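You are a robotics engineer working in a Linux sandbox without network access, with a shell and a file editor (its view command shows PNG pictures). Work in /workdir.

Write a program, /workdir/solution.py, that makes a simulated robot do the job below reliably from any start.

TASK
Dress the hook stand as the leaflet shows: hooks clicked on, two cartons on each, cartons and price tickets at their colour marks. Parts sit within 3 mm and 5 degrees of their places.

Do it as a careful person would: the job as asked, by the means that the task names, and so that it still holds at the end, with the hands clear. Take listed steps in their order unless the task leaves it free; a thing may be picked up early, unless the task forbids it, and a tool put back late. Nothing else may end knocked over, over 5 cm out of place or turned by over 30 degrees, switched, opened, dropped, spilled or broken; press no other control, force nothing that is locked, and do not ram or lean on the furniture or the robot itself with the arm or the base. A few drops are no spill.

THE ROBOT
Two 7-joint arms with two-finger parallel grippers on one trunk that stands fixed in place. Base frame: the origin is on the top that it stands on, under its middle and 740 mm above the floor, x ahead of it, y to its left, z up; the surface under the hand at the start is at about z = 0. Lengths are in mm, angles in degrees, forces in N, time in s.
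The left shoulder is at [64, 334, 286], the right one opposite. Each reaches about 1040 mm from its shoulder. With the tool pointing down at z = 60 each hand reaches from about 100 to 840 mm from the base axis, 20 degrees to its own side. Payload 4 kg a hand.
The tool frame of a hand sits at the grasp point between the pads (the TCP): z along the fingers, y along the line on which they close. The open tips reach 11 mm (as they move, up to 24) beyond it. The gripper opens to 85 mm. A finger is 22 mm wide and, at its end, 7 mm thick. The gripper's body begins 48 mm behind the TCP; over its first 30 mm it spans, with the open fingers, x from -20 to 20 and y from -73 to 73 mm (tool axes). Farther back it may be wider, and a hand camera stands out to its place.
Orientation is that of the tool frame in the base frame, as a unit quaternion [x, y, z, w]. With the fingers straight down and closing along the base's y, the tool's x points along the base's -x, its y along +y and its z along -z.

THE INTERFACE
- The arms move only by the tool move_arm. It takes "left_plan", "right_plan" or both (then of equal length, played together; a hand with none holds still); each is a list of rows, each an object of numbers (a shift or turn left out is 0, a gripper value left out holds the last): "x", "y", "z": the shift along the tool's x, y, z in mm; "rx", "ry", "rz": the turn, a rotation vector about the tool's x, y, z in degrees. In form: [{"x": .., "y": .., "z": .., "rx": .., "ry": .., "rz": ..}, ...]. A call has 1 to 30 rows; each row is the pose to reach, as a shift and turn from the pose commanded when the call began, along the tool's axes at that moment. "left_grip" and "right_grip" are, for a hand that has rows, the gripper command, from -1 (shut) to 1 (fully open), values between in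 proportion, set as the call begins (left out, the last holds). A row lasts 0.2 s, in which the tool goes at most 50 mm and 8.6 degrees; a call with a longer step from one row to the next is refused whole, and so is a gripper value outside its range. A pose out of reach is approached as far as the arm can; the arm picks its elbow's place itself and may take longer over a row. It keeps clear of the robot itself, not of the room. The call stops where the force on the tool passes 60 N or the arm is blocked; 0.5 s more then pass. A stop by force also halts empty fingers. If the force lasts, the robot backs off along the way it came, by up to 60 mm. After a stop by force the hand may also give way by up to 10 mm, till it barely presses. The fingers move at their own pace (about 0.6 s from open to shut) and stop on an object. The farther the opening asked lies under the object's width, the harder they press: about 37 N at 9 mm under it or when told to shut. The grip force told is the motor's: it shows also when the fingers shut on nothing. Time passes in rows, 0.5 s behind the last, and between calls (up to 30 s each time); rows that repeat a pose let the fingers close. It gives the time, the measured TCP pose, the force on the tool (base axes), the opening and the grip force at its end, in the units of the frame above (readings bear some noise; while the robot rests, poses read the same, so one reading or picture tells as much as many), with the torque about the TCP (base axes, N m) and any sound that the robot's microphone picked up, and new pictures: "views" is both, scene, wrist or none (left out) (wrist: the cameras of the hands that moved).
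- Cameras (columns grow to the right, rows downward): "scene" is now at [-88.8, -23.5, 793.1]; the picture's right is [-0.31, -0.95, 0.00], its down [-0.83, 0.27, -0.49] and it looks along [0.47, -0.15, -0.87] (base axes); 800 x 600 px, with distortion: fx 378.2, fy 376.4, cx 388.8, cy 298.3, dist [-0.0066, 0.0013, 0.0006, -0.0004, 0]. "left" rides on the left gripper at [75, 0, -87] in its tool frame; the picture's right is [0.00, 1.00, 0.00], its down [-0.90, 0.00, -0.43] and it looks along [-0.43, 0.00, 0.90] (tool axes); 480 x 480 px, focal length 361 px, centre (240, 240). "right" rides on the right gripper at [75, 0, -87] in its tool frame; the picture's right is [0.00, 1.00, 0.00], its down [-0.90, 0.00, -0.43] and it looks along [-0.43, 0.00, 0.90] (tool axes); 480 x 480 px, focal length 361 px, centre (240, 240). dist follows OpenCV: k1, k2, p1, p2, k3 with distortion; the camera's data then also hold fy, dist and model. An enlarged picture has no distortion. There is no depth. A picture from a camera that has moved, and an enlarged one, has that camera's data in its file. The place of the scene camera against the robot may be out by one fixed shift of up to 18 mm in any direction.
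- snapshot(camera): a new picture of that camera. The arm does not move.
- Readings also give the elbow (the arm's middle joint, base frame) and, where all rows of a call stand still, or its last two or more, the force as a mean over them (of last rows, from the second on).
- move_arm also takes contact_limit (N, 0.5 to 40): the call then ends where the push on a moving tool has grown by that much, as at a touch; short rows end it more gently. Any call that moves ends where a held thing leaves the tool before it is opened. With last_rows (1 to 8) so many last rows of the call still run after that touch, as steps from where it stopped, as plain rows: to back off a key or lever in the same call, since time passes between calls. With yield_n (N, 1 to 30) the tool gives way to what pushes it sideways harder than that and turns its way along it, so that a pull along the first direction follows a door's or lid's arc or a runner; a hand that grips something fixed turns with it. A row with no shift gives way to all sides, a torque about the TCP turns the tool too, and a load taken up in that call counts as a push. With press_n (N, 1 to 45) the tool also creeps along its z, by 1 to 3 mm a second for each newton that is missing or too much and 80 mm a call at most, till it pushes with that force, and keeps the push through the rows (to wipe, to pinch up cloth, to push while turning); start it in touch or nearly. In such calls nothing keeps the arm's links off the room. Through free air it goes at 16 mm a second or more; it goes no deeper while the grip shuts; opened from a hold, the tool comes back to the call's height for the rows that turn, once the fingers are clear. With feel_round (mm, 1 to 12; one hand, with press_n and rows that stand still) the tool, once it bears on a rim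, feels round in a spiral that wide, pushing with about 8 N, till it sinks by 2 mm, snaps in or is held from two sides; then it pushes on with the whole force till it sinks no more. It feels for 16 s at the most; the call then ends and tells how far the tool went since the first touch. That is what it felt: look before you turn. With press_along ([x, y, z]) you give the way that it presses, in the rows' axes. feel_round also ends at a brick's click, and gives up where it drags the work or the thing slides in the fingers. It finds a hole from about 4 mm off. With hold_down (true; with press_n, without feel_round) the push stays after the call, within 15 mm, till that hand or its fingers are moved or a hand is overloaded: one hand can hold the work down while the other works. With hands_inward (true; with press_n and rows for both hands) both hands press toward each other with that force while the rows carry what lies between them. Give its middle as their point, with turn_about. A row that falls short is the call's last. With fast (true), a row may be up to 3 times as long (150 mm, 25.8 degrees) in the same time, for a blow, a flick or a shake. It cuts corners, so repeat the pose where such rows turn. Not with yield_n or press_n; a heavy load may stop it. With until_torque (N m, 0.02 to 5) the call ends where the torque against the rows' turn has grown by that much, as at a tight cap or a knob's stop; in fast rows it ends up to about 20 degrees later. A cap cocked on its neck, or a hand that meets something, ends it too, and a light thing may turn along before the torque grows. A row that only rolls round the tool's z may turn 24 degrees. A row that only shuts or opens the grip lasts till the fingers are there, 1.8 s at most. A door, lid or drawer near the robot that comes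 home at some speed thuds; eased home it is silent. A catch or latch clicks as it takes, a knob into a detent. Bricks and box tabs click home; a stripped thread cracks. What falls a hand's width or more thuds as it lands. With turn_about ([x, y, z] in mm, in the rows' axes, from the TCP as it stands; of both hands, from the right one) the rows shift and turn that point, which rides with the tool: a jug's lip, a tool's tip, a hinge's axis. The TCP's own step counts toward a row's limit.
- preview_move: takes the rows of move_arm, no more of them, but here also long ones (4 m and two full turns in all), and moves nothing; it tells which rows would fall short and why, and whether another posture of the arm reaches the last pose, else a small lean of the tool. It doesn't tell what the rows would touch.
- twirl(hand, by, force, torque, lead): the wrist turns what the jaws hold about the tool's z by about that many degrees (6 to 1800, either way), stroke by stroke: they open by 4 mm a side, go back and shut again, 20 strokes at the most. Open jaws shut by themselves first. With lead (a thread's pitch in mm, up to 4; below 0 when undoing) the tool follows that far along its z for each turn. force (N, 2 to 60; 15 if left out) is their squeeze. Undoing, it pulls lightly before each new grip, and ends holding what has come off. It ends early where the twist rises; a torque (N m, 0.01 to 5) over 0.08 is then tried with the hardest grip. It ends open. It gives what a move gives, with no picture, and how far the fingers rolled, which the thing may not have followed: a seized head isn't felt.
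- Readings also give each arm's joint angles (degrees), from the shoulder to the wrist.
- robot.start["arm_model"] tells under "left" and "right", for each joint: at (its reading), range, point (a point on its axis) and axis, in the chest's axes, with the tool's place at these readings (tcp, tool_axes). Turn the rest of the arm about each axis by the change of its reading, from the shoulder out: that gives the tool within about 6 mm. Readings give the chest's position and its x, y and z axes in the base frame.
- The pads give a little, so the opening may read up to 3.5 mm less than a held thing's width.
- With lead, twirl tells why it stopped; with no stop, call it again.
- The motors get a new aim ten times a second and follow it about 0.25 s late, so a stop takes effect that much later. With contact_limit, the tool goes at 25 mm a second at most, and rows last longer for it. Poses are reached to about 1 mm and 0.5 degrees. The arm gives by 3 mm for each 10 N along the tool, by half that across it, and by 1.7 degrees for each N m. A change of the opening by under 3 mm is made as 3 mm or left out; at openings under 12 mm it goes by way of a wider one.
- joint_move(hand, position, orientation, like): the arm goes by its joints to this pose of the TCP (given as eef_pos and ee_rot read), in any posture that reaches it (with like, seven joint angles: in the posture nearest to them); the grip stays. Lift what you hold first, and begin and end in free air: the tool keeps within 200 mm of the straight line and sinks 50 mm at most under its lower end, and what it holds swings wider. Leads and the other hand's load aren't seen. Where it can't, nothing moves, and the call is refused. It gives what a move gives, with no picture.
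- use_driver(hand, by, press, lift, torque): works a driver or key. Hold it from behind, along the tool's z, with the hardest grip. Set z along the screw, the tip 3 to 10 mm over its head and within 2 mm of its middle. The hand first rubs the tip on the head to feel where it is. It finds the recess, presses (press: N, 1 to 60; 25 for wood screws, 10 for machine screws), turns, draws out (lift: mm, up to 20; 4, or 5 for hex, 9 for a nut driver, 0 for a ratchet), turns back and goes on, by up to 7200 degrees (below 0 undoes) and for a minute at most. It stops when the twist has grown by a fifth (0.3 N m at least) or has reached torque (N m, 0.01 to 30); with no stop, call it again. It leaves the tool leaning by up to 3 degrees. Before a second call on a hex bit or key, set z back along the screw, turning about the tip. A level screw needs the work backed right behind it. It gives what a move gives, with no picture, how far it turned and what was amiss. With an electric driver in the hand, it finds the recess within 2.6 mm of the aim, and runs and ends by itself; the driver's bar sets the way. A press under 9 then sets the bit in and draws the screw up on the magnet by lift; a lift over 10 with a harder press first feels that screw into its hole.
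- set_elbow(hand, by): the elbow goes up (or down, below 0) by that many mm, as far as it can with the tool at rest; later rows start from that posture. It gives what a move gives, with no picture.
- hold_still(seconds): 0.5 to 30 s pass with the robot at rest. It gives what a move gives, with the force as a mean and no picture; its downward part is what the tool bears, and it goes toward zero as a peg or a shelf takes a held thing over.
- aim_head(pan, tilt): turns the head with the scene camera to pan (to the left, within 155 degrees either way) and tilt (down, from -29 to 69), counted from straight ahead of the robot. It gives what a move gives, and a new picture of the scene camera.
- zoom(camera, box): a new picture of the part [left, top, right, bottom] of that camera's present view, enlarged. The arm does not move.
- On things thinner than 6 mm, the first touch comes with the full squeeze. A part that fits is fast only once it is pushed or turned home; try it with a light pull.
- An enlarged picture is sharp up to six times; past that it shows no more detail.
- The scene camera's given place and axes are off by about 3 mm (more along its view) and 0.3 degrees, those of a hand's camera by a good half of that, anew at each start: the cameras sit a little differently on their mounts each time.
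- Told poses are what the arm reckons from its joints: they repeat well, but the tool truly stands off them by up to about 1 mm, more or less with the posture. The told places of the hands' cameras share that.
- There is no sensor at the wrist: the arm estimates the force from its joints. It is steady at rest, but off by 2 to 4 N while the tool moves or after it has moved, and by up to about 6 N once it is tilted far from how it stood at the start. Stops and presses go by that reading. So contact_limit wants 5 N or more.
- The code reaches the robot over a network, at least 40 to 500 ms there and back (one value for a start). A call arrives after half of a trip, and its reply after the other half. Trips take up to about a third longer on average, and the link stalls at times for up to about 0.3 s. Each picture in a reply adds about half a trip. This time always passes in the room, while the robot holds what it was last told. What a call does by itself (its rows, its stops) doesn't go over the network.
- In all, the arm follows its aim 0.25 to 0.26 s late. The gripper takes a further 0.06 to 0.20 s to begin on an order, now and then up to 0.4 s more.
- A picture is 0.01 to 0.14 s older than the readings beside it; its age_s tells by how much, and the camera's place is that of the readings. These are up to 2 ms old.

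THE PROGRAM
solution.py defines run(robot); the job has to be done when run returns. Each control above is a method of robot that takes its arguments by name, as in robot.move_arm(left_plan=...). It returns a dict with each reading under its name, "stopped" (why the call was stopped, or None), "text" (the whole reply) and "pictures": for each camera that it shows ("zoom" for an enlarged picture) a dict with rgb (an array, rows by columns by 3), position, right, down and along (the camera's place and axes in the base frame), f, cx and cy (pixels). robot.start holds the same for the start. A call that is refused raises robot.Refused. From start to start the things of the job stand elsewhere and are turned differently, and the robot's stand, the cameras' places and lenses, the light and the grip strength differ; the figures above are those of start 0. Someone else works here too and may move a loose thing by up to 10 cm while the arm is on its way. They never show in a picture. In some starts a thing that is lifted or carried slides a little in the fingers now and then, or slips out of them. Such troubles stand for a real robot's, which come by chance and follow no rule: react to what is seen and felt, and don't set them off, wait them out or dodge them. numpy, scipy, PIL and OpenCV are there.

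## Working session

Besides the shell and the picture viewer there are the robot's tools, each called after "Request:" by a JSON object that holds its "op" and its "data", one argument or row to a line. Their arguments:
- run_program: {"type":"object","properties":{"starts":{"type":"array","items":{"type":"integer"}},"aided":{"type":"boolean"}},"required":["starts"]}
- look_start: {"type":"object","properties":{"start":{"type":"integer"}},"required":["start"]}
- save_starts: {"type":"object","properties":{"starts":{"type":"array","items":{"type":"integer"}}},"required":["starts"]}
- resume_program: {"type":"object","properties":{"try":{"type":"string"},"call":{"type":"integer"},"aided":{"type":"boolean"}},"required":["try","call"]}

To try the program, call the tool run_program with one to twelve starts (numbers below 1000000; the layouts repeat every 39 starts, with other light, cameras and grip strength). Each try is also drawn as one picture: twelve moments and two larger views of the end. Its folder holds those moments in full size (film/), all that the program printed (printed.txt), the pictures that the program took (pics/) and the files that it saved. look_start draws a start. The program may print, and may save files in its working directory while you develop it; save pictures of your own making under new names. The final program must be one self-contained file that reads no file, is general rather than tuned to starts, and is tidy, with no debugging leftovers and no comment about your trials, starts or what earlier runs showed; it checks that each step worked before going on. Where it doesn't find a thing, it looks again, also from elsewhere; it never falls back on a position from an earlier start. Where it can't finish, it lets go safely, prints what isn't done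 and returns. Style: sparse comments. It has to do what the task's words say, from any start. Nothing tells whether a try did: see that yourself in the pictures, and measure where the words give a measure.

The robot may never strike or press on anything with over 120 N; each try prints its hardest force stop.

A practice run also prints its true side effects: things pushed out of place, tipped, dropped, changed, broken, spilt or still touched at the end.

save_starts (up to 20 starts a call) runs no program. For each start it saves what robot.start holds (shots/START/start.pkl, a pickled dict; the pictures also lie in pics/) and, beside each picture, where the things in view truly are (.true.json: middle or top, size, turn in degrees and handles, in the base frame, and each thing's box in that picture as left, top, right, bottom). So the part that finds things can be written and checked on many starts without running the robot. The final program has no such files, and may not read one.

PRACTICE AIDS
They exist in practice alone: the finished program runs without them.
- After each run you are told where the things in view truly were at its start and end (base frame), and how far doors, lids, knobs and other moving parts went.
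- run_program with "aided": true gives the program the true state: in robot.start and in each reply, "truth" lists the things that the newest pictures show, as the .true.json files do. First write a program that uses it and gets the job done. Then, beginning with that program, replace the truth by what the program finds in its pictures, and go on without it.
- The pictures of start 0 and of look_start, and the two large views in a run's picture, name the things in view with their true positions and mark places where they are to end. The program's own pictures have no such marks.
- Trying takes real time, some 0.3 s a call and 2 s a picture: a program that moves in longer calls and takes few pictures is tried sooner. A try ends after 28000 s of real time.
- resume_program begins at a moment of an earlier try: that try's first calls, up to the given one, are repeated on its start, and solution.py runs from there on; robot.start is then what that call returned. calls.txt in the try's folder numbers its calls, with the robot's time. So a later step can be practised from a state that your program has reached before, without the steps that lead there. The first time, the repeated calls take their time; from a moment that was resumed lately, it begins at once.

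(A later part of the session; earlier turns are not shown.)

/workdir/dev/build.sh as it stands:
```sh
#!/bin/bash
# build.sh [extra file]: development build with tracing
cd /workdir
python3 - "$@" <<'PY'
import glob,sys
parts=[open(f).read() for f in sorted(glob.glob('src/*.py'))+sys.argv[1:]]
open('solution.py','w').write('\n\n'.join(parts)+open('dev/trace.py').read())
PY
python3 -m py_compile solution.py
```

```bash
cd /workdir && head -c 29000 src/f_work.py
```

```text
# ---------------------------------------------------------------- looking about

def head_search(robot):
    """The head's view and the stand in it; the head turns if the stand isn't in sight."""
    picture, (pan, tilt) = robot.start["pictures"]["scene"], robot.start["head pan, tilt"]
    for turn in (0, 25, -25, 55, -55):
        if turn:
            picture = robot.aim_head(pan=float(pan + turn), tilt=float(tilt))["pictures"]["scene"]
        view = View(picture, camera_of(picture))
        result = find_stand(view, itertools.product(range(160, 520, 110), range(-440, 441, 110)))
        if result.support > 0.5:
            return view, level(result.X, 0.0)
    raise Trouble("the stand is not in sight")


def level(X, z):
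    return pose(*X[:2, 3], z, heading(X))


class Scout:
    """Takes the nearer arm about the table and keeps the world up to date with what its camera sees."""

    def __init__(self, robot):
        head, stand = head_search(robot)
        self.arm, self.other = sorted((Arm(robot, side) for side in ("left", "right")),
                                      key=lambda arm: np.linalg.norm(arm.reach.shoulder - stand[:3, 3]))
        self.world = World(stand, self.arm.reach.shoulder, self.other.reach.shoulder)
        self.world.chart(head)
        self.load = self.in_hand = None
        self.came_from = self.arm.tool

    def planner(self, *without):
        return Planner(self.arm.reach, self.world, (self.load, *without))

    def make_room(self):
        x, y, _ = self.other.reach.shoulder
        self.other.fold(pose(x + 400, y, 1020, pitch=-110, roll=180))
        if np.abs(self.arm.read("joint angles") - self.arm.reach.solve(self.arm.tool)[0]).max() > 90:
            self.arm.fold(raised(self.arm.tool, 60))

    def balls(self, opening=0.0):
        balls = hand_balls(round(max(self.arm.gap, opening)))
        return np.vstack([balls, load_balls(self.load.shape, self.in_hand)]) if self.load else balls

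    def travel(self, B, opening=None):
        """Go to B by a clear way and take a picture there."""
        arm = self.arm
        arcs = self.planner().route(arm.tool, B, self.balls(opening or 0.0), bool(self.load), self.came_from)
        self.came_from = arm.aim = arm.tool
        arm.go(*arcs, opening=opening, look=True)
        note("travel", len(arcs), six(arm.tool), np.round(apart(arm.tool, B), 1), arm.read("joint angles").round(), "sag", round(arm.sag()))
        if arm.sag() > 70:
            arm.lift_elbow()
        if max(apart(arm.tool, B)) > 6:
            arm.go(B, look=True)
            if max(apart(arm.tool, B)) > 6:
                raise Trouble("the arm falls short")
        return arm.view

    def viewpoints(self, target, distance, sides, slants):
        planner, balls = self.planner(), self.balls(0.0 if self.load else FULL_GAP)
        for side, slant in itertools.product(sides, slants):
            B = looking(target, distance, side, slant)
            if self.arm.reach.room(B) > 4 and lowest(B, balls) > LAYER + 15 and planner.gap(B, balls) > 18:
                yield B

    def view_of(self, target, distance, sides, slants):
        """A picture from the first of these viewpoints that the hand gets to."""
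        for B in self.viewpoints(target, distance, sides, slants):
            with contextlib.suppress(Trouble):
                return self.travel(B, None if self.load else FULL_GAP)
        raise Trouble("there is no place to look from")

    def calibrate(self):
        """Three views of the stand give its place, the camera's seat on the hand and the order of the colours."""
        arm, world = self.arm, self.world
        for _ in range(3):
            S = world.stand
            sides = heading(S) + np.array([-65, 0, 65]) * np.sign(-arm.reach.shoulder[1])
            views = [self.view_of(carry(S, (70, 0, 40)), 430, side + np.array([0, 25, -25, 50, -50]), (30, 20, 40, 10))
                     for side in sides]
            told = views[0].camera
            result = fit(STAND, "stand", S, views, (20, 20, 0.1, 0.02, 0.02, 3), 12, mount=(2, 2, 3, 0.2, 0.2, 0.2))
            shown, count = world.marks(views, result.X)
            world.colours = [COLOURS[i] for i in shown.argmax(1)]
            note("calibrate", six(result.X), np.round(result[1:], 2), world.colours, shown.max(1).round(), count)
            if result.support > 0.6 and len(set(world.colours)) == len(COLOURS) and all(shown.max(1) > 0.6 * count):
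                arm.trim = arm.trim @ inv(told) @ views[0].camera
                world.set_stand(level(result.X, 0.0))
                return views
            self.seek_stand(arm.view)
        raise Trouble("the stand and its marks can't be made out")

    def seek_stand(self, view):
        x, y, _ = carry(self.world.stand, STAND.middle)
        result = find_stand(view, itertools.product((x - 60, x + 60), (y - 60, y + 60)))
        note("seek stand", None if result.X is None else six(result.X), np.round(result[1:], 2))
        if result.support > 0.5:
            self.world.set_stand(level(result.X, 0.0))

    def sight_stand(self, reach=3.0):
        """Measure the stand in the newest picture; false if it isn't where it was."""
        world, view = self.world, self.arm.view
        blocks = Boxes(world.things() + HEAD_POLE)
        result = fit(STAND, "stand", world.stand, [view], (reach, reach, 0.7, 0.15, 0.15, reach / 4), reach, blocks=blocks)
        shown, count = world.marks([view], result.X)
        astray = sum(row.sum() - row[COLOURS.index(colour)] for row, colour in zip(shown, world.colours))
        note("stand", six(result.X), np.round(result[1:], 2), round(astray), count.sum())
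        if result.support < 0.5 and result.seen > 15 or astray > max(5, 0.3 * count.sum()):
            return False
        if result.seen > 70:
            world.set_stand(level(result.X, np.clip(result.X[2, 3], -2, 2)))
        return True

    def find_stand_again(self):
        for side in (0, 50, -50):
            S = self.world.stand
            view = self.view_of(carry(S, (60, 0, 40)), 520, (heading(S) + side, heading(S)), (15, 25, 5, 35))
            if not self.sight_stand():
                self.seek_stand(view)
            if self.sight_stand():
                return
        raise Trouble("the stand can't be found")

    def notice(self):
        self.world.check(self.arm.view, [self.load])
        self.world.search([self.arm.view], [self.load])

    def hunt(self, wanted, limit, views=(), fallen=False):
        """Look over the table, the likeliest places first and from changing sides, while `wanted()` lists parts."""
        world, views, shoulder = self.world, list(views), self.arm.reach.shoulder
        fresh = 1.0 * (np.linalg.norm(CELLS - shoulder, axis=1) < 900)

        def worth(B):
            view = self.arm.foresee(B)
            novel = min((np.linalg.norm(view.eye - old.eye) / 250 for old in views), default=1.0)
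            return want[world.in_sight(view)].sum() * (0.3 + 0.7 * min(novel, 1.0))

        for _ in range(limit):
            if not wanted():
                break
            want = world.likely(wanted()) * fresh
            target = CELLS[cv2.GaussianBlur(want.reshape(GRID.shape[:2]), (0, 0), 4).argmax()] + (0, 0, 20)
            sides = math.degrees(math.atan2(*(target - shoulder)[1::-1])) + np.array([0, 45, -45, 90, -90])
            poses = [B for distance in (430, 500) for B in self.viewpoints(target, distance, sides, (10, 30, -10, -30))]
            fresh *= 1 - 0.5 * (np.linalg.norm(CELLS - target, axis=1) < 120)
            for B in sorted(poses, key=worth, reverse=True)[:3]:
                with contextlib.suppress(Trouble):
                    views.append(self.travel(B, FULL_GAP))
                    fresh[world.in_sight(views[-1])] *= 0.4
                    world.check(views[-1])
                    world.search(views, fallen=fallen)
                    world.chart(views[-1])
                    note("hunt", target.round(), len(world.known()))
                    break

    def survey(self):
        """Find the hooks, the cartons and the rack of tickets."""
        world = self.world
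        views = self.calibrate()
        for n, view in enumerate(views, 1):
            world.search(views[n:] + views[:n])
            world.chart(view)

        def wanted():
            racked = any(part.shape is TICKET for part in world.known())
            return [part for part in world.parts if part.X is None and not (racked and part.shape is TICKET)]

        self.hunt(wanted, 10, views)


# ---------------------------------------------------------------- the work

CARTON_SQUEEZE = 5.5
SWING = 1.2
SLIDES = sorted(itertools.product(range(0, 31, 6), range(-72, 73, 12)), key=lambda s: s[0] + abs(s[1]))


class Dresser(Scout):
    def __init__(self, robot):
        super().__init__(robot)
        self.jobs, self.trail = [], []

    def left(self):
        return [job for job in self.jobs if not any(part.job is job for part in self.world.parts)]

    def dress(self):
        """Do the steps in their order; within a step, the job that has been tried least."""
        self.make_room()
        self.survey()
        self.jobs, tries = jobs_for(self.world.colours), Counter()
        while self.left():
            step = self.left()[0].step
            job = min((job for job in self.left() if job.step == step), key=lambda job: tries[job.name])
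            tries[job.name] += 1
            if tries[job.name] > 6:
                raise Trouble(f"the {job.name} can't be fitted")
            note("=====", job.name)
            try:
                self.do(job)
                if not self.left():
                    self.inspect()
            except Trouble as trouble:
                note("TROUBLE", trouble)
                self.back_out(job)
            if self.load:
                self.put_aside(job)

    def do(self, job):
        for _ in range(4):
            plan = self.choose(job)
            threaded = plan.part.shape is CARTON and plan.part.on_stand is not None and plan.spot is None
            self.take(plan)
            if threaded:
                self.arm.go(self.arm.aim, look=True)
                return self.settle(job)
            self.lift()
            if plan.spot is None:
                return self.place(job)
            self.set_down(plan.spot)

    def place(self, job):
        """Fit the part in the hand; when that goes wrong and it is still held, draw back and try again."""
        for nudge in (0.0, 1.0, -1.0):
            try:
                self.approach(job)
                return {HOOK: self.clip_on, CARTON: self.hang, TICKET: self.slot_in}[job.shape](job, nudge)
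            except Trouble as trouble:
                note("trouble", trouble)
                self.back_out(job)
                if not self.load:
                    return

    def choose(self, job):
        kind = [p for p in self.world.parts if p.shape is job.shape and p.paint == job.paint and p.job is None]
        missing = [part for part in kind if part.X is None]
        if any(part.last_seen is not None for part in missing) or missing == kind:
            self.hunt(lambda: missing if all(part.X is None for part in missing) else [], 10, fallen=True)
        kind = [part for part in kind if part.X is not None]
        kind = [part for part in kind if part.on_stand is not None and abs(part.on_stand[1, 3] - job.goal[1, 3]) < 30] or kind
        plans = list(filter(None, (self.planner(part).direct(part, part.X, job) for part in kind)))
        if not any(plan.worth > 10 for plan in plans):
            plans += filter(None, (self.planner(part).shifting(part, job) for part in kind))
        plans = plans or self.clearing(kind, job)
        if not plans:
            raise Trouble("there is no way to take the part")
        return max(plans, key=lambda plan: plan.worth)

    def clearing(self, parts, job):
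        """Plans to shift a loose neighbour that stands in the way."""
        plans = []
        for part, other in itertools.product(parts, self.world.known(parts)):
            if other.on_stand is None and np.linalg.norm(other.middle - part.middle) < 160:
                planner = self.planner(part, other)
                if planner.direct(part, part.X, job) or planner.shifting(part, job):
                    plans += filter(None, [self.planner(other).shifting(other, None)])
        return plans

    def work(self, *legs, **how):
        """Move among things; the way is kept, to back out by it."""
        self.trail.append(self.arm.aim)
        return self.arm.go(*legs, **how)

    def retrace(self):
        while self.trail:
            self.arm.go(self.trail[-1], step=15)
            self.trail.pop()

    def back_out(self, job):
        """Back to free air. A part that has left the fingers is looked for at its place, else it counts as lost."""
        arm, below = self.arm, self.arm.tool[:3, 3] * (1, 1, 0)
        for _ in range(3):
            with contextlib.suppress(Trouble):
                arm.wait()
                self.retrace()
                break
        self.trail = []
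        if self.load and not arm.holding():
            part, self.load = self.load, None
            part.forget()
            part.last_seen = below
            note("dropped", below.round())
            with contextlib.suppress(Trouble):
                if part.shape is job.shape and np.linalg.norm(below - (self.world.stand @ job.goal)[:3, 3]) < 200:
                    self.view_of(carry(self.world.stand @ job.goal, part.shape.middle), 300, [heading(self.world.stand)], (35, 45, 25))
                    self.examine(part, job)

    def take(self, plan):
        """Look at the part from above its hold, go down and grip it."""
        arm, world, part, hold, X, descent = self.arm, self.world, plan.part, plan.hold, plan.X, plan.descent
        note("take", part.paint, six(X), "worth", round(plan.worth, 1), "lean", six(hold.tool)[3:], descent.opening, len(descent.way), None if plan.spot is None else six(plan.spot))
        for _ in range(3):
            if arm.foresee(descent.way[-1]).shows(carry(X, part.shape.hull)).mean() < 0.7:
                side = math.degrees(math.atan2(*(descent.way[-1] @ CAMERA - X)[1::-1, 3]))
                self.view_of(part.middle, 330, side + np.array([0, 40, -40, 90, -90, 180]), (25, 40, 10))
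            else:
                self.travel(descent.way[-1], descent.opening)
            self.notice()
            if part.X is None:
                raise Trouble("the part has gone")
            result = world.measure(part, part.X, [arm.view], 3.0)
            shift = part.shape.differs(X, result.X)
            note("  part", six(result.X), np.round(result[1:], 2), round(shift, 1))
            if result.support < 0.5 or merit(result) < 0.6:
                part.forget()
                raise Trouble("the part is not as it seemed")
            part.X = result.X
            X = min((part.X @ twin for twin in part.shape.twins), key=lambda Y: apart(X, Y)[1])
            descent = self.planner(part).taking(part.shape, X, hold)
            if descent.ease < 0.5:
                raise Trouble("there is no room for the hand")
            if shift < 10:
                break
        else:
            raise Trouble("the part doesn't stay in its place")
        tool, *way, top = descent.way
        if max(apart(arm.tool, top)) > 15:
            self.travel(top, descent.opening)
        elif abs(descent.opening - arm.gap) > 3 or shift > 3:
            arm.go(top, opening=descent.opening)
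        self.trail = [top]
        for M in [*way[::-1], tool]:
            first = between(arm.aim, M, min(1.0, 25 / max(apart(arm.aim, M)[0], 1)))
            if arm.go(first, M, touch=8) and apart(arm.tool, M)[0] > 2:
                raise Trouble("the hand met something")
            self.trail.append(M)
        self.trail.pop()
        arm.fingers(hold.width - CARTON_SQUEEZE if part.shape is CARTON else 0.0)
        note("  gap", arm.gap, arm.read("finger_force"), np.round(apart(arm.tool, tool), 1))
        if not arm.holding() or abs(arm.gap - hold.width) > 4:
            arm.fingers(descent.opening)
            raise Trouble("the grip missed")
        self.load, self.in_hand, part.on_stand = part, inv(hold.tool), None

    def lift(self):
        arm = self.arm
        if arm.go(between(arm.aim, self.trail[-1], min(1.0, 14 / apart(arm.aim, self.trail[-1])[0])), touch=14):
            arm.fingers(arm.gap + 10)
            self.load = None
            raise Trouble("the part is stuck")
        self.trail[0] = raised(self.trail[0], max(0.0, LAYER + 30 - lowest(self.trail[0], self.balls())))
        arm.go(*self.trail[::-1], step=30, look=True)
        self.trail = []
        self.sight_load()

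    def sight_load(self):
        """Measure how the part lies in the fingers; tells how far it has slid since the last look."""
        arm, part, view = self.arm, self.load, self.arm.view
        if arm.gap < 1.2:
            raise Trouble("the part has left the fingers")
        tool, squeeze = view.camera @ inv(arm.mount), np.eye(4)
        pads, before, alike = tool @ pose(z=tip_reach(arm.gap) - 6), tool @ self.in_hand, self.world.alike(part)
        if part.shape is CARTON:
            axis = np.abs(self.in_hand[1, :3]).argmax()
            squeeze[axis, axis] = min(1.0, arm.gap / (2 * CARTON.solid.halves[0, axis]))
        fits = []
        for sink, pitch in SLIDES:
            X = raised(pads @ pose(pitch=pitch) @ inv(pads) @ before, -sink) @ squeeze
            fits.append(fit(part.shape, part.paint, X, [view], (4, 1.5, 4, 0.7, 6, 0.7), 4.0, about=pads, alike=alike))
            if fits[-1].support > 0.85 and fits[-1].fill > 0.5:
                break
        best = max(fits, key=lambda result: merit(result) - 0.03 * (part.shape.differs(before, result.X) > 3))
        X = best.X @ inv(squeeze)
        note("  load", six(inv(before) @ X), np.round(best[1:], 2), len(fits))
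        if best.support < 0.55 or best.fill < 0.2:
            raise Trouble("the part can't be made out in the hand")
        part.X, self.in_hand = X, inv(tool) @ X
        return part.shape.differs(before, X)

    def hold(self):
        return Hold(inv(self.in_hand), round(self.arm.gap), 0.0)

    def bring(self, on_stand):
        return self.world.stand @ on_stand @ inv(self.in_hand)

    def check_hold(self, job):
        if self.planner().fitting(job, self.hold()) < 1:
            raise Trouble("the part can't be fitted as it is held")

    def approach(self, job):
        """Bring the part before its place, and line it up by the camera."""
        self.check_hold(job)
        self.travel(self.planner().gate(job, inv(self.in_hand)))
        self.sight_load()
        if not self.sight_stand(7.0):
            self.find_stand_again()
            raise Trouble("the stand has been moved")
        self.notice()
        self.check_hold(job)
        self.work(self.bring(job.near), step=25, look=True)
        self.line_up(job.near, 10.0)

    def line_up(self, on_stand, leeway):
        """Correct the part's pose, unless it has slid by more than `leeway`."""
        for _ in range(4):
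            if self.sight_load() > leeway:
                raise Trouble("the part has slid")
            if not self.sight_stand():
                raise Trouble("the stand is not where it was")
            error = self.load.shape.differs(self.load.X, self.world.stand @ on_stand)
            note("  line up", six(inv(self.world.stand @ on_stand) @ self.load.X), round(error, 1))
            if error < 2.5:
                return
            if self.arm.go(self.bring(on_stand), touch=6, look=True):
                raise Trouble("the part met something")
        raise Trouble("the part won't line up")

    def let_go(self, job):
        part = self.load
        self.arm.fingers(self.arm.gap + RELEASE[part.shape] + (part.shape is CARTON))
        part.X, part.on_stand = self.world.stand @ job.goal, job.goal
        self.load, self.trail = None, []
        return part

    def clip_on(self, job, nudge):
        arm, shift = self.arm, pose(0.6 * nudge)
        if self.work(self.bring(raised(job.near @ shift, -2)), self.bring(raised(job.goal @ shift, HOOK_LET_GO)), touch=7):
            raise Trouble("the hook caught on the rail")
        part = self.let_go(job)
        arm.go(raised(arm.aim, 45), step=15)
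        self.press_home(part, job)

    def press_home(self, part, job):
        """Push the clip down with shut fingers until it clicks."""
        arm, world = self.arm, self.world
        presser = job.goal @ pose(-1, 0, 28, pitch=20, roll=180) @ pose(-11, 0, -tip_reach(0))
        arm.go(raised(world.stand @ presser, 25), opening=0, look=True)
        self.examine(part, job)
        if part.X is None or HOOK.differs(part.on_stand, job.goal) > 9:
            raise Trouble("the hook doesn't sit on the rail")
        presser, arm.heard = world.stand @ presser, ""
        for force in (24, 34):
            self.work(raised(presser, 6), raised(presser, -force / 2), touch=force)
            note("  press", six(inv(presser) @ arm.tool), arm.read("force"), arm.heard)
            self.retrace()
            if "snap" in arm.heard:
                part.job, part.on_stand, part.X = job, job.goal, world.stand @ job.goal
                return arm.go(raised(presser, 50), opening=60)
        raise Trouble("the hook did not click")

    def hang(self, job, nudge):
        shift = pose(z=nudge)
        if self.work(self.bring(job.near @ shift @ pose(-2)), self.bring(self.threaded(job) @ shift), touch=6, look=True):
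            raise Trouble("the carton caught on the hook")
        self.settle(job)

    @staticmethod
    def threaded(job):
        """Let go, a carton swings forward a little, as it bears on the sloping wire."""
        return job.goal @ pose(-SWING, 0, 3.5)

    def settle(self, job):
        arm, threaded = self.arm, self.threaded(job)
        self.line_up(threaded, 6.0)
        arm.go(self.bring(threaded), self.bring(raised(threaded, -3.7)), step=2)
        part = self.let_go(job)
        self.withdraw(45, 35)
        self.accept(part, job)

    def slot_in(self, job, nudge):
        arm, shift = self.arm, pose(1.2 * nudge)
        touched = self.work(self.bring(raised(job.near @ shift, -3)), self.bring(raised(job.goal @ shift, -0.5)), touch=7)
        height = (inv(self.world.stand @ job.goal) @ arm.tool @ self.in_hand)[2, 3]
        note("  slot", touched, round(height, 1), arm.read("force"))
        if height > 3:
            raise Trouble("the ticket caught on its slot")
        part = self.let_go(job)
        self.withdraw(30, 70)
        self.accept(part, job)

    def withdraw(self, back, up):
        clear = self.arm.aim @ pose(z=-back)
        self.trail = [raised(clear, up), clear]
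        self.arm.go(clear, raised(clear, up), step=15, look=True)
        self.trail = []

    def set_down(self, spot):
        arm, part = self.arm, self.load
        self.travel(hover(spot @ inv(self.in_hand), self.balls(), 30))
        self.sight_load()
        self.notice()
        tool = spot @ inv(self.in_hand)
        if self.planner().taking(part.shape, raised(spot, 8), self.hold(), extras=(14,)).ease < 1:
            raise Trouble("there is no room to set the part down")
        self.work(raised(tool, arm.aim[2, 3] - tool[2, 3] - 15), raised(tool, 15), step=20)
        arm.go(raised(tool, -0.3), touch=6)
        self.release(spot)

    def release(self, X):
        arm, part = self.arm, self.load
        arm.fingers(min(arm.gap + 14, FULL_GAP))
        part.X, part.spread, self.load = X, RESTING if X[2, 2] > 0.99 else LEANING, None
        arm.go(raised(arm.aim, 35), step=10)
        arm.go(self.trail[0], look=True)
        self.trail = []
        self.notice()

    def put_aside(self, job):
        """Set the held part down on a free place: properly if it can be made out, else by touch."""
        part = self.load
        spots = self.planner().free_spots(self.arm.tool[:3, 3])
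        for rest, cell in [*zip(part.shape.rests, itertools.repeat(None)), *zip(itertools.repeat(None), spots[:4])]:
            try:
                if rest is not None:
                    spot = self.planner().parking(part, self.hold(), rest, spots, None)
                    if spot is not None:
                        self.set_down(spot)
                else:
                    self.travel(moved(self.arm.tool, cell + (0, 0, 220) - self.arm.tool[:3, 3]))
                    self.work(raised(self.arm.aim, -lowest(self.arm.aim, hand_balls(self.arm.gap))), touch=6)
                    self.release(self.arm.tool @ self.in_hand)
                    part.forget()
            except Trouble as trouble:
                note("aside", trouble)
                self.back_out(job)
            if not self.load:
                return
        raise Trouble("there is nowhere to set the part down")

    def examine(self, part, job, views=None):
        """Measure a part at or near its place on the stand; if it isn't there, it counts as lost."""
        world, y = self.world, job.goal[1, 3]
        part.X = world.stand @ job.goal
        if views is None:
            self.sight_stand()
        starts = {HOOK: [job.goal @ pose(0, 0, z, pitch=pitch) for z in (8, 14, 20) for pitch in (0, 15)],
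                  CARTON: [hanging(x, y) for x in range(14, int(HOOK_TIP), 6)],
                  TICKET: [job.goal @ pose(0, 0, z, roll=roll) for z in (4, 9) for roll in (0, 8, -8)]}[part.shape]
        taken = [other.on_stand for other in world.known([part]) if other.on_stand is not None and other.shape is part.shape]
        fits = []
        for start in [job.goal, *starts]:
            fits.append(world.measure(part, world.stand @ start, views or [self.arm.view], 3.5, (3, 3, 1.5, 3, 2, 3)))
            if any(part.shape.differs(world.stand @ other, fits[-1].X) < 12 for other in taken):
                fits.pop()
            elif fits[-1].support > 0.85 and fits[-1].fill > 0.5:
                break
        best = max(fits, key=merit, default=Fit(None, 0.0, 0, 0.0))
        note("  examine", job.name, None if best.X is None else six(inv(world.stand @ job.goal) @ best.X), np.round(best[1:], 2), len(fits))
        if best.support < 0.5 or best.fill < 0.2:
            part.forget()
        else:
            part.X, part.on_stand, part.spread = best.X, inv(world.stand) @ best.X, (3, 3, 1.5, 3, 2, 3)

    def accept(self, part, job, views=None):
        self.examine(part, job, views)
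        part.job = None
        if part.X is not None:
            distance, angle = apart(part.on_stand, job.goal, part.shape.middle)
            note("  off", np.round(carry(part.on_stand, part.shape.middle) - carry(job.goal, part.shape.middle), 1), round(angle, 1))
            if distance < 2.3 and angle < 4:
                part.job = job

    def inspect(self):
        """Measure all the parts from several sides; those that don't sit right are to be done again."""
        world, views = self.world, []
        for y, side, slant in ((-100, -25, 50), (0, 0, 20), (100, 25, 50)):
            S = world.stand
            views.append(self.view_of(carry(S, (60, y, 90)), 370, heading(S) + np.array([side, 0]), (slant, 35, 20)))
            if not self.sight_stand(5.0):
                self.find_stand_again()
                return self.inspect()
        for part in world.parts:
            self.accept(part, part.job, views)


def run(robot):
    dresser = Dresser(robot)
    try:
        dresser.dress()
    except Trouble as trouble:
        print(trouble)
    print("left:", [job.name for job in dresser.left()])
```

```bash
cd /workdir && cat dev/trace.py dev/lib.py dev/replay.py; cat /tmp/t3.py; cat /tmp/inhand.py; ls runs shots | head -80
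```

```text
# ---- development only: record and trace
import pickle as _pickle, time as _time, traceback as _tb
_run = run
class _Tap:
    def __init__(s, robot):
        s.r, s.Refused, s.start, s.log, s.n = robot, robot.Refused, robot.start, [], 0
        s.keep('start', {}, robot.start)
    def keep(s, name, args, reply):
        r = dict(reply)
        if r.get('pictures'):
            r['pictures'] = {k: dict(p, rgb=cv2.imencode('.png', np.ascontiguousarray(p['rgb']))[1]) for k, p in r['pictures'].items()}
        with open('replies.pkl', 'ab') as f: _pickle.dump((name, args, r), f)
    def __getattr__(s, name):
        def call(**args):
            try:
                reply = getattr(s.r, name)(**args)
            except s.Refused as e:
                s.keep(name, args, {'refused': str(e)}); note('REFUSED', name, str(e)[:200]); raise
            s.n += 1; _T['n'] = s.n; _T['clock'] = reply.get('clock', _T['clock'])
            s.keep(name, args, reply)
            h = [l for l in reply.get('text', '').split('\n') if l.startswith('heard')]
            if reply.get('stopped') or h: note('  !', (reply.get('stopped') or '')[:150], h)
            return reply
        return call
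_T = dict(n=0, clock=0)
def note(*a):
    with open('trace.txt', 'a') as f: print(f"[{_T['n']:3d} {_T['clock']:6.1f}]", *a, file=f)
def six(X):
    return np.round([*X[:3, 3], *Rotation.from_matrix(X[:3, :3]).as_euler('ZYX', degrees=True)], 1).tolist()
def run(robot):
    t = _time.process_time()
    try:
        _run(_Tap(robot))
    except Exception:
        note(_tb.format_exc()); print(_tb.format_exc())
    print('calls', _T['n'], 'clock', _T['clock'], 'cpu', round(_time.process_time() - t))
"""Loads the program's parts into one namespace, and saved pictures / truth."""
import glob, json, pickle, sys, os
import numpy as np, cv2
def source():
    return '\n\n'.join(open(f).read() for f in sorted(glob.glob('/workdir/src/*.py')))
for _f in sorted(glob.glob('/workdir/src/*.py')):
    exec(compile(open(_f).read(), _f, 'exec'), globals())
def picture(path):
    path = path[:-4] if path.endswith('.png') else path
    c = json.load(open(path + '.json'))
    for k in ('position', 'right', 'down', 'along'): c[k] = np.array(c[k], float)
    c['rgb'] = cv2.imread(path + '.png')[:, :, ::-1].copy()
    return c
def start(n): return pickle.load(open(f'/workdir/shots/{n}/start.pkl', 'rb'))
NAMES = {'plaster': 'red', 'floss': 'green', 'bud': 'blue', 'hair tie': 'yellow'}
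def truth_pose(t):
    c = t['centre']
    if 'hook' in t['name'] and 'stand' not in t['name']:
        return 'hook', 'metal', pose(c[0], c[1], 0.6, t['yaw'] - 90) @ pose(-40, 0, 0, pitch=5)
    for k in ('carton', 'ticket'):
        if t['name'].endswith(k):
            return k, NAMES[t['name'][:-len(k) - 1]], pose(c[0], c[1], t['foot_top_z'][0], t['yaw'] - 90)
    if 'hook stand' in t['name']:
        return 'stand', 'dark', pose(c[0], c[1], 0, t['yaw'] - 90) @ pose(-50)
    return t['name'], None, pose(*c, t['yaw'])
def truth(n):
    seen = {}
    for f in glob.glob(f'/workdir/shots/{n}/pics/*.true.json'):
        for t in json.load(open(f))['things']: seen[(t['name'], tuple(t['centre']))] = t
    return [truth_pose(t) for t in seen.values()]
def draw(view, items, k=2, rot=False, blocks=None):
    """items: (shape, X, bgr)"""
    im = cv2.resize(np.clip(view.rgb[:, :, ::-1], 0, 255).astype(np.uint8), None, fx=k, fy=k, interpolation=cv2.INTER_CUBIC)
    for shape, X, col in items:
        e = view.edges(shape, X, 'metal', 1, blocks or NOTHING)
        if e is None: continue
        for (u, v), o in zip(view.project(e[0])[0] * k, e[5]):
            cv2.circle(im, (int((u - .5) * 16), int((v - .5) * 16)), 14 if o else 8, col, -1, cv2.LINE_AA, 4)
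    return im[::-1, ::-1].copy() if rot else im
def classes(view):
    col = dict(table=(120, 160, 180), metal=(255, 255, 255), red=(0, 0, 255), green=(0, 200, 0), blue=(255, 80, 0), yellow=(0, 230, 255))
    return np.clip(sum(view.paint(k)[..., None] * np.array(c) for k, c in col.items()), 0, 255).astype(np.uint8)
def grid(ims, cols, path='/tmp/m.png'):
    h, w = max(i.shape[0] for i in ims), max(i.shape[1] for i in ims)
    ims = [np.pad(i, ((0, h - i.shape[0]), (0, w - i.shape[1]), (0, 0))) for i in ims]
    while len(ims) % cols: ims.append(ims[0] * 0)
    cv2.imwrite(path, np.vstack([np.hstack(ims[i:i + cols]) for i in range(0, len(ims), cols)]))
def six(X):
    return np.round([*X[:3, 3], *Rotation.from_matrix(X[:3, :3]).as_euler('ZYX', degrees=True)], 1).tolist()
np.set_printoptions(suppress=True, linewidth=200)
def replies(run):
    out = []
    with open(f'/workdir/runs/{run}/replies.pkl', 'rb') as f:
        while True:
            try: name, args, r = pickle.load(f)
            except EOFError: return out
            for p in (r.get('pictures') or {}).values(): p['rgb'] = cv2.imdecode(p['rgb'], 1)
            out.append((name, args, r))
class Fake:
    class Refused(Exception): pass
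    class End(BaseException): pass
    def __init__(s, run, upto=10**9):
        s.log = replies(run); s.start = s.log[0][2]; s.i = 0; s.upto = upto
    def __getattr__(s, name):
        def call(**args):
            s.i += 1
            if s.i >= min(len(s.log), s.upto + 1): raise Fake.End('end of record')
            n, a, r = s.log[s.i]
            if n != name: raise Fake.End(f'call {s.i}: recorded {n}, now {name}')
            if 'refused' in r: raise Fake.Refused(r['refused'])
            return r
        return call
def views_of(run, side):
    R = Fake(run); arm = Arm(R, side); out = []
    for i, (name, a, r) in enumerate(R.log[1:], 1):
        if side in (r.get('pictures') or {}) and side + '_eef_pos' in r:
            arm.note(r); v = arm.develop(); v.n = i; v.tool = arm.tool; out.append(v)
    return R, arm, out

NOTES = False
def note(*a):
    if NOTES: print(*a)
"""Replays a run's replies through the run's own solution.py; keeps, for each picture, the view and the world as it stood after it."""
import sys, pickle, copy, os, re
sys.path.insert(0, '/workdir/dev')
import lib
from lib import *
def snapshots(run):
    cache = f'/tmp/snap_{run}.pkl'
    if not os.path.exists(cache):
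        src = open(f'/workdir/runs/{run}/solution.py').read().split('# ---- development only')[0]
        G = dict(note=lambda *a: None, six=six, __name__='old'); exec(src, G)
        R = Fake(run); out = {}; D = []
        kinds = {G['HOOK']: 'hook', G['CARTON']: 'carton', G['TICKET']: 'ticket'}
        class Tap:
            start, Refused = R.start, R.Refused
            def __getattr__(s, name):
                def call(**a):
                    keep(); return getattr(R, name)(**a)
                return call
        def keep():
            if not D or not hasattr(D[0], 'world'): return
            d = D[0]; v = d.arm.view; r = R.log[min(R.i, len(R.log) - 1)][2]
            if v is None or d.arm.side not in (r.get('pictures') or {}): return
            out[R.i] = dict(side=d.arm.side, camera=v.camera, balance=v.balance, hand=v.hand, tool=v.camera @ inv(d.arm.mount), gap=d.arm.gap, stand=d.world.stand, in_hand=d.in_hand,
                parts=[(kinds[p.shape], p.paint, p.X, p is d.load, p.on_stand) for p in d.world.parts])
        init = G['Scout'].__init__
        def hook(s, robot): D.append(s); init(s, robot)
        G['Scout'].__init__ = hook
        try: G['run'](Tap())
        except BaseException as e: print('replay ended:', repr(e)[:100]); keep()
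        pickle.dump(out, open(cache, 'wb'))
    return pickle.load(open(cache, 'rb'))
SH = dict(hook=HOOK, carton=CARTON, ticket=TICKET)
class Run:
    def __init__(s, run):
        s.snap, s.log = snapshots(run), replies(run)
    def view(s, n):
        d = s.snap[n]; v = View(s.log[n][2]['pictures'][d['side']], d['camera'], d['balance'], Arm.fingers_at(d['tool'], d['gap'])); v.d = d
        return v
    def world(s, n):
        d = s.snap[n]; b = np.array([60., -330 if d['side'] == 'right' else 330, 286]); W = World(d['stand'], b, b * (1, -1, 1)); W.load = None
        W.top = (d['stand'][:2, 3] + (-490, -700), d['stand'][:2, 3] + (250, 700))
        for p, (k, c, X, held, on) in zip(W.parts, d['parts']):
            p.X, p.on_stand = X, on
            if held: W.load = p
        return W
    def show(s, n, k=1.25):
        n = max(m for m in s.snap if m <= n)
        v, W = s.view(n), s.world(n); im = draw(v, [], k)
        for p in W.known():
            im = np.where((d := draw(v, [(p.shape, p.X, (255, 0, 255) if p is W.load else (255, 255, 0))], k, blocks=Boxes(W.screens([p])))) != draw(v, [], k), d, im)
        im = np.where((d := draw(v, [(STAND, W.stand, (0, 255, 0))], k, blocks=Boxes(W.things()))) != draw(v, [], k), d, im)
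        im = im[::-1, ::-1].copy(); cv2.putText(im, str(n), (5, 20), 0, .7, (255, 255, 255), 2)
        return im
if __name__ == '__main__':
    r = Run(sys.argv[1]); ns = [int(a) for a in sys.argv[2:]]; k = 1.25 if len(ns) < 7 else .94
    grid([r.show(n, k) for n in ns], 3 if len(ns) < 7 else 4)
import sys,time; sys.path.insert(0,'/workdir/dev')
from lib import *
KIND={HOOK:'hook',CARTON:'carton',TICKET:'ticket'}; SH={v:k for k,v in KIND.items()}
print(six(hanging(27.3,0)),six(hanging(55.3,0)))
def world_of(n):
    st=start(n); T=truth(n)
    S=pose(*json.load(open('/workdir/dev/stands.json'))[str(n)])
    side='left' if S[1,3]>0 else 'right'
    reach=Reach(st['arm_model'][side],np.array(st['chest position'])); b=reach.shoulder
    W=World(S,b,b*(1,-1,1)); W.top=(S[:2,3]+(-490,-700),S[:2,3]+(250,700))
    low,high=W.top; far,tall=3000,(-100,2000)
    W.room=[box((-far, low[0]), (-far, far), tall), box((-far, far), (-far, low[1] - 170), tall),box((-far, far), (high[1] + 170, far), tall)]
    W.bare[:]=(W.depth_on_top(GRID)>0)&~((GRID[...,0]<S[0,3]-130)&(GRID[...,1]<S[1,3]-250))
    for k,c,X in T:
        if k in SH:
            p=next((p for p in W.parts if p.shape is SH[k] and p.paint==c and p.X is None),None)
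            if p: p.X=X
    return W,reach
if __name__=='__main__':
  for n in range(26):
    W,reach=world_of(n); out=[]; t=time.time()
    for job in jobs_for(COLOURS):
        c=[p for p in W.known() if p.shape is job.shape and p.paint==job.paint and p.on_stand is None]
        if not c: out.append('?'); continue
        plans=[Planner(reach,W,[p]).direct(p,p.X,job) for p in c]
        ok=[x for x in plans if x and x.worth>10]
        if not ok: ok=[x for x in (Planner(reach,W,[p]).plan(p,job) for p in c) if x]
        if not ok: p=c[0]; out.append(f'NONE({job.name[:9]} {six(p.X)[:4]})')
        else:
            pl=max(ok,key=lambda x:x.worth); p=pl.part; out.append(f'{pl.worth:.0f}' if pl.spot is None else f'S{(pl.worth+14)/2:.0f}/{pl.hold.width:.0f}')
        p.on_stand=job.goal; W.set_stand(W.stand)
    print(n,six(W.stand)[:2],round(time.time()-t),' '.join(out),flush=True)
import sys,time; sys.path.insert(0,'/workdir/dev')
from replay import *
def alike(W,p): return Boxes([b for o in W.known([p]) if o.paint==p.paint and p.paint in HUES for b in o.shape.drawn.at(o.X)]+([Boxes(MARKS).at(W.stand)[COLOURS.index(p.paint)]] if p.paint in HUES else []))
for run in sys.argv[1:]:
    r=Run(run); last=None
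    for n in r.snap:
        v,W=r.view(n),r.world(n); p=W.load
        if p is None or p.X is None: last=None; continue
        tool=v.d['tool']; ih=v.d['in_hand']; gap=v.d['gap']; Q=np.eye(4)
        if p.shape is CARTON and gap>47: Q[1,1]=gap/54
        pads=tool@pose(z=tip_reach(gap)-6)
        if last is None: last=ih; print()
        out=[]
        for dx,dz,dp in ((0,0,0),(2,3,4),(-2,-3,-4),(3,-2,-5)):
            X=pads@pose(dx,0,dz,pitch=dp)@inv(pads)@tool@last
            f=fit(p.shape,p.paint,X@Q,[v],(4,1.5,4,.7,7,.7),4.,about=pads,alike=alike(W,p))
            d=six(inv(last)@inv(tool)@f.X@inv(Q)); out.append(f'{d[0]:5.1f}{d[2]:5.1f}{d[4]:5.1f} {f.support:.2f}')
        print(n,len(p.shape.points),p.paint[:3],f.seen,' |'.join(out),end='' if 0 else '\n')
runs:
002_start1
003_start0
005_start0
006_start0
007_start0
008_start0
009_start0
010_start0
011_start0
011_start12
011_start13
011_start19
011_start20
011_start4
012_start0
013_start0
013_start1
013_start2
013_start3

shots:
0
1
10
11
12
13
14
15
16
17
18
19
2
20
21
22
23
24
25
3
4
5
6
7
8
9
```

View /workdir/start0/pics/000_scene.png

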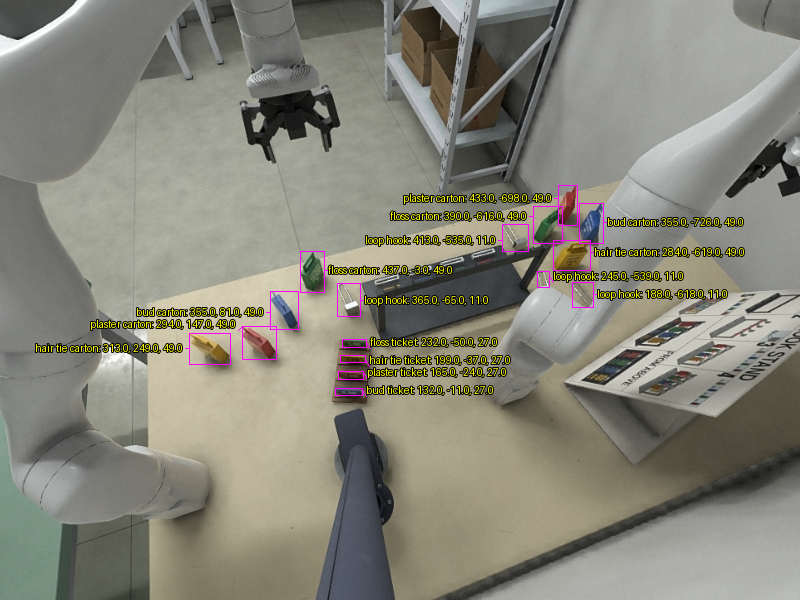

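```bash
cd /workdir && cp /tmp/t3.py dev/t3.py && sed -i 's/Planner(reach,W,\[p\]).plan(p,job)/Planner(reach,W,[p]).shifting(p,job)/' dev/t3.py && sed -i 's/arm.note(r)/arm.take_in(r)/' dev/lib.py && cp /tmp/inhand.py dev/ && time timeout 550 python3 dev/t3.py; dev/build.sh
```

```text
[27.3, 0.0, 67.8, 0.0, 0.0, 0.0] [55.3, 0.0, 70.2, 0.0, 0.0, 0.0]
0 [255.0, -300.0] 2 24 22 18 S8/14 24 24 24 24 24 24 24 24 22 24 24 24
1 [255.0, -300.0] 0 24 24 24 22 24 24 24 24 24 ? 24 24 23 23 24 24
2 [205.0, -250.0] 1 24 24 24 ? 24 24 24 24 24 S8/54 24 23 18 22 17 21
3 [305.0, -300.0] 2 24 21 11 ? 24 24 24 24 24 24 24 24 22 S8/3 24 S8/3
4 [155.0, -250.0] 4 24 24 22 11 24 24 24 24 24 24 S8/22 24 S5/3 24 S6/3 19
5 [255.0, -300.0] 2 24 24 ? ? 24 24 24 24 S8/22 24 24 24 22 S8/3 24 S8/3
6 [305.0, -250.0] 1 24 24 S8/14 ? 24 24 24 24 24 24 24 24 24 24 22 24
7 [305.0, -250.0] 3 24 24 24 S8/14 24 21 24 24 24 ? 24 24 24 24 S3/50 24
8 [305.0, -250.0] 3 24 22 16 22 24 24 24 24 24 24 24 24 24 24 24 24
9 [305.0, -250.0] 2 24 24 13 ? 24 24 24 24 24 22 24 24 24 S8/50 15 22
10 [155.0, -300.0] 1 24 24 24 ? 24 24 24 24 S8/22 24 24 24 16 S3/50 22 12
11 [205.0, -200.0] 1 24 24 11 S8/30 24 24 24 24 24 24 24 ? 24 24 24 24
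12 [155.0, -300.0] 2 22 18 S8/14 ? 24 24 24 24 24 24 24 24 20 24 13 24
13 [305.0, -250.0] 1 24 24 23 21 24 24 24 24 24 24 24 24 24 24 24 24
14 [305.0, -250.0] 1 24 24 24 20 24 24 24 24 24 ? ? S8/22 24 24 24 24
15 [205.0, -250.0] 0 24 24 22 ? 24 24 24 24 24 ? ? 24 24 24 24 24
16 [205.0, -200.0] 2 24 19 16 S8/30 24 24 24 24 13 24 24 19 24 24 23 24
17 [255.0, -250.0] 2 24 24 24 22 24 24 24 24 24 24 23 24 22 S8/3 24 S8/3
18 [305.0, -200.0] 0 24 24 24 24 24 24 24 24 24 ? 24 18 24 24 24 24
19 [155.0, 200.0] 1 24 24 24 23 24 24 24 24 23 21 24 24 24 21 24 22
20 [205.0, -300.0] 1 24 24 24 22 24 24 24 24 24 24 24 ? S4/3 24 S5/3 22
21 [205.0, -250.0] 0 24 24 24 ? 24 24 24 24 24 ? 24 24 24 24 24 24
22 [305.0, -250.0] 3 24 24 24 24 24 24 24 24 24 21 24 24 24 S8/50 S7/3 22
23 [305.0, -250.0] 3 24 24 24 18 24 24 24 24 24 ? 24 24 24 S8/50 S7/3 22
24 [305.0, -250.0] 2 24 24 24 22 24 24 24 24 24 24 24 ? 24 S8/50 24 S8/3
25 [305.0, -250.0] 2 24 24 24 20 24 24 24 24 17 24 24 24 24 13 16 22
real	0m43.183s
user	0m42.720s
sys	0m0.572s
```

Request:
{"op": "run_program", "data": {
  "starts": [0,1]
}}

```text
start 0: the program ran to its end; ended at 1066 s after 413 calls; force stops 0; side effects: none; picture: runs/014_start0/film.png
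truly, at the start (base frame, mm): plaster carton middle [433.0, -698.0, 49.0], turned -33.0 degrees; plaster carton middle [294.0, 147.0, 49.0], turned -141.0 degrees; plaster ticket middle [165.0, -24.0, 27.0], turned 69.0 degrees; floss carton middle [437.0, -3.0, 49.0], turned 138.0 degrees; floss carton middle [390.0, -616.0, 49.0], turned -67.0 degrees; floss ticket middle [232.0, -50.0, 27.0], turned 69.0 degrees; bud carton middle [355.0, -726.0, 49.0], turned 159.0 degrees; bud carton middle [355.0, 81.0, 49.0], turned -159.0 degrees; bud ticket middle [132.0, -11.0, 27.0], turned 69.0 degrees; hair tie carton middle [313.0, 249.0, 49.0], turned 47.0 degrees; hair tie carton middle [284.0, -619.0, 49.0], turned 81.0 degrees; hair tie ticket middle [199.0, -37.0, 27.0], turned 69.0 degrees; loop hook middle [413.0, -535.0, 11.0], turned 90.0 degrees; loop hook middle [245.0, -539.0, 11.0], turned 75.0 degrees; loop hook middle [188.0, -618.0, 11.0], turned 97.0 degrees; loop hook middle [365.0, -65.0, 11.0], turned 97.0 degrees
truly, at the end (base frame, mm): plaster carton middle [282.0, -429.0, 116.0], turned 90.0 degrees; plaster carton middle [310.0, -429.0, 119.0], turned 90.0 degrees; plaster ticket middle [373.0, -429.0, 31.0], turned 91.0 degrees; floss carton middle [310.0, -343.0, 119.0], turned 90.0 degrees; floss carton middle [283.0, -342.0, 117.0], turned -90.0 degrees; floss ticket middle [373.0, -342.0, 31.0], turned -89.0 degrees; bud carton middle [283.0, -257.0, 117.0], turned 90.0 degrees; bud carton middle [311.0, -258.0, 119.0], turned 90.0 degrees; bud ticket middle [373.0, -256.0, 31.0], turned 90.0 degrees; hair tie carton middle [311.0, -170.0, 119.0], turned -90.0 degrees; hair tie carton middle [283.0, -171.0, 117.0], turned 90.0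 degrees; hair tie ticket middle [373.0, -171.0, 31.0], turned 91.0 degrees; loop hook middle [294.0, -257.0, 165.0], turned 90.0 degrees; loop hook middle [294.0, -171.0, 165.0], turned 90.0 degrees; loop hook middle [294.0, -343.0, 165.0], turned 90.0 degrees; loop hook middle [294.0, -428.0, 165.0], turned 91.0 degrees
the hook at the yellow mark can't be fitted
left: ['hook at the yellow mark']
calls 413 clock 1066.0 cpu 88

start 1: the program ran to its end; ended at 732 s after 287 calls; force stops 0; side effects: none; picture: runs/014_start1/film.png
truly, at the start (base frame, mm): plaster carton middle [443.0, -644.0, 49.0], turned 20.0 degrees; plaster carton middle [185.0, 126.0, 49.0], turned 160.0 degrees; plaster ticket middle [157.0, -9.0, 27.0], turned 67.0 degrees; floss carton middle [415.0, -7.0, 49.0], turned 24.0 degrees; floss ticket middle [223.0, -37.0, 27.0], turned 67.0 degrees; bud carton middle [418.0, -785.0, 49.0], turned -171.0 degrees; bud carton middle [360.0, 67.0, 49.0], turned -19.0 degrees; bud ticket middle [124.0, 5.0, 27.0], turned 67.0 degrees; hair tie carton middle [310.0, 186.0, 49.0], turned -90.0 degrees; hair tie carton middle [240.0, -755.0, 49.0], turned 90.0 degrees; hair tie ticket middle [190.0, -23.0, 27.0], turned 67.0 degrees; loop hook middle [413.0, -572.0, 11.0], turned 104.0 degrees; loop hook middle [248.0, -550.0, 11.0], turned 103.0 degrees; loop hook middle [252.0, -617.0, 11.0], turned 98.0 degrees; loop hook middle [328.0, -70.0, 11.0], turned 86.0 degrees; hook stand middle [305.0, -300.0, 90.0], turned 90.0 degrees
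truly, at the end (base frame, mm): plaster carton middle [283.0, -429.0, 117.0], turned 90.0 degrees; plaster carton middle [311.0, -428.0, 119.0], turned 90.0 degrees; plaster ticket middle [373.0, -429.0, 31.0], turned 90.0 degrees; floss carton middle [310.0, -343.0, 119.0], turned -90.0 degrees; floss carton middle [283.0, -343.0, 117.0], turned -90.0 degrees; floss ticket middle [374.0, -343.0, 31.0], turned -90.0 degrees; bud carton middle [283.0, -256.0, 117.0], turned 90.0 degrees; bud carton middle [311.0, -257.0, 119.0], turned -90.0 degrees; bud ticket middle [124.0, 5.0, 27.0], turned 67.0 degrees; hair tie carton middle [310.0, -171.0, 119.0], turned -90.0 degrees; hair tie carton middle [283.0, -171.0, 117.0], turned 90.0 degrees; hair tie ticket middle [373.0, -170.0, 31.0], turned 90.0 degrees; loop hook middle [294.0, -429.0, 165.0], turned 90.0 degrees; loop hook middle [294.0, -171.0, 165.0], turned 90.0 degrees; loop hook middle [294.0, -343.0, 165.0], turned 89.0 degrees; loop hook middle [294.0, -256.0, 165.0], turned 91.0 degrees
solution.py:1390: UserWarning: Gimbal lock detected. Setting third angle to zero since it is not possible to uniquely determine all angles.
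  self.take(plan)
the blue ticket can't be fitted
left: ['blue ticket']
calls 287 clock 731.5 cpu 32
```

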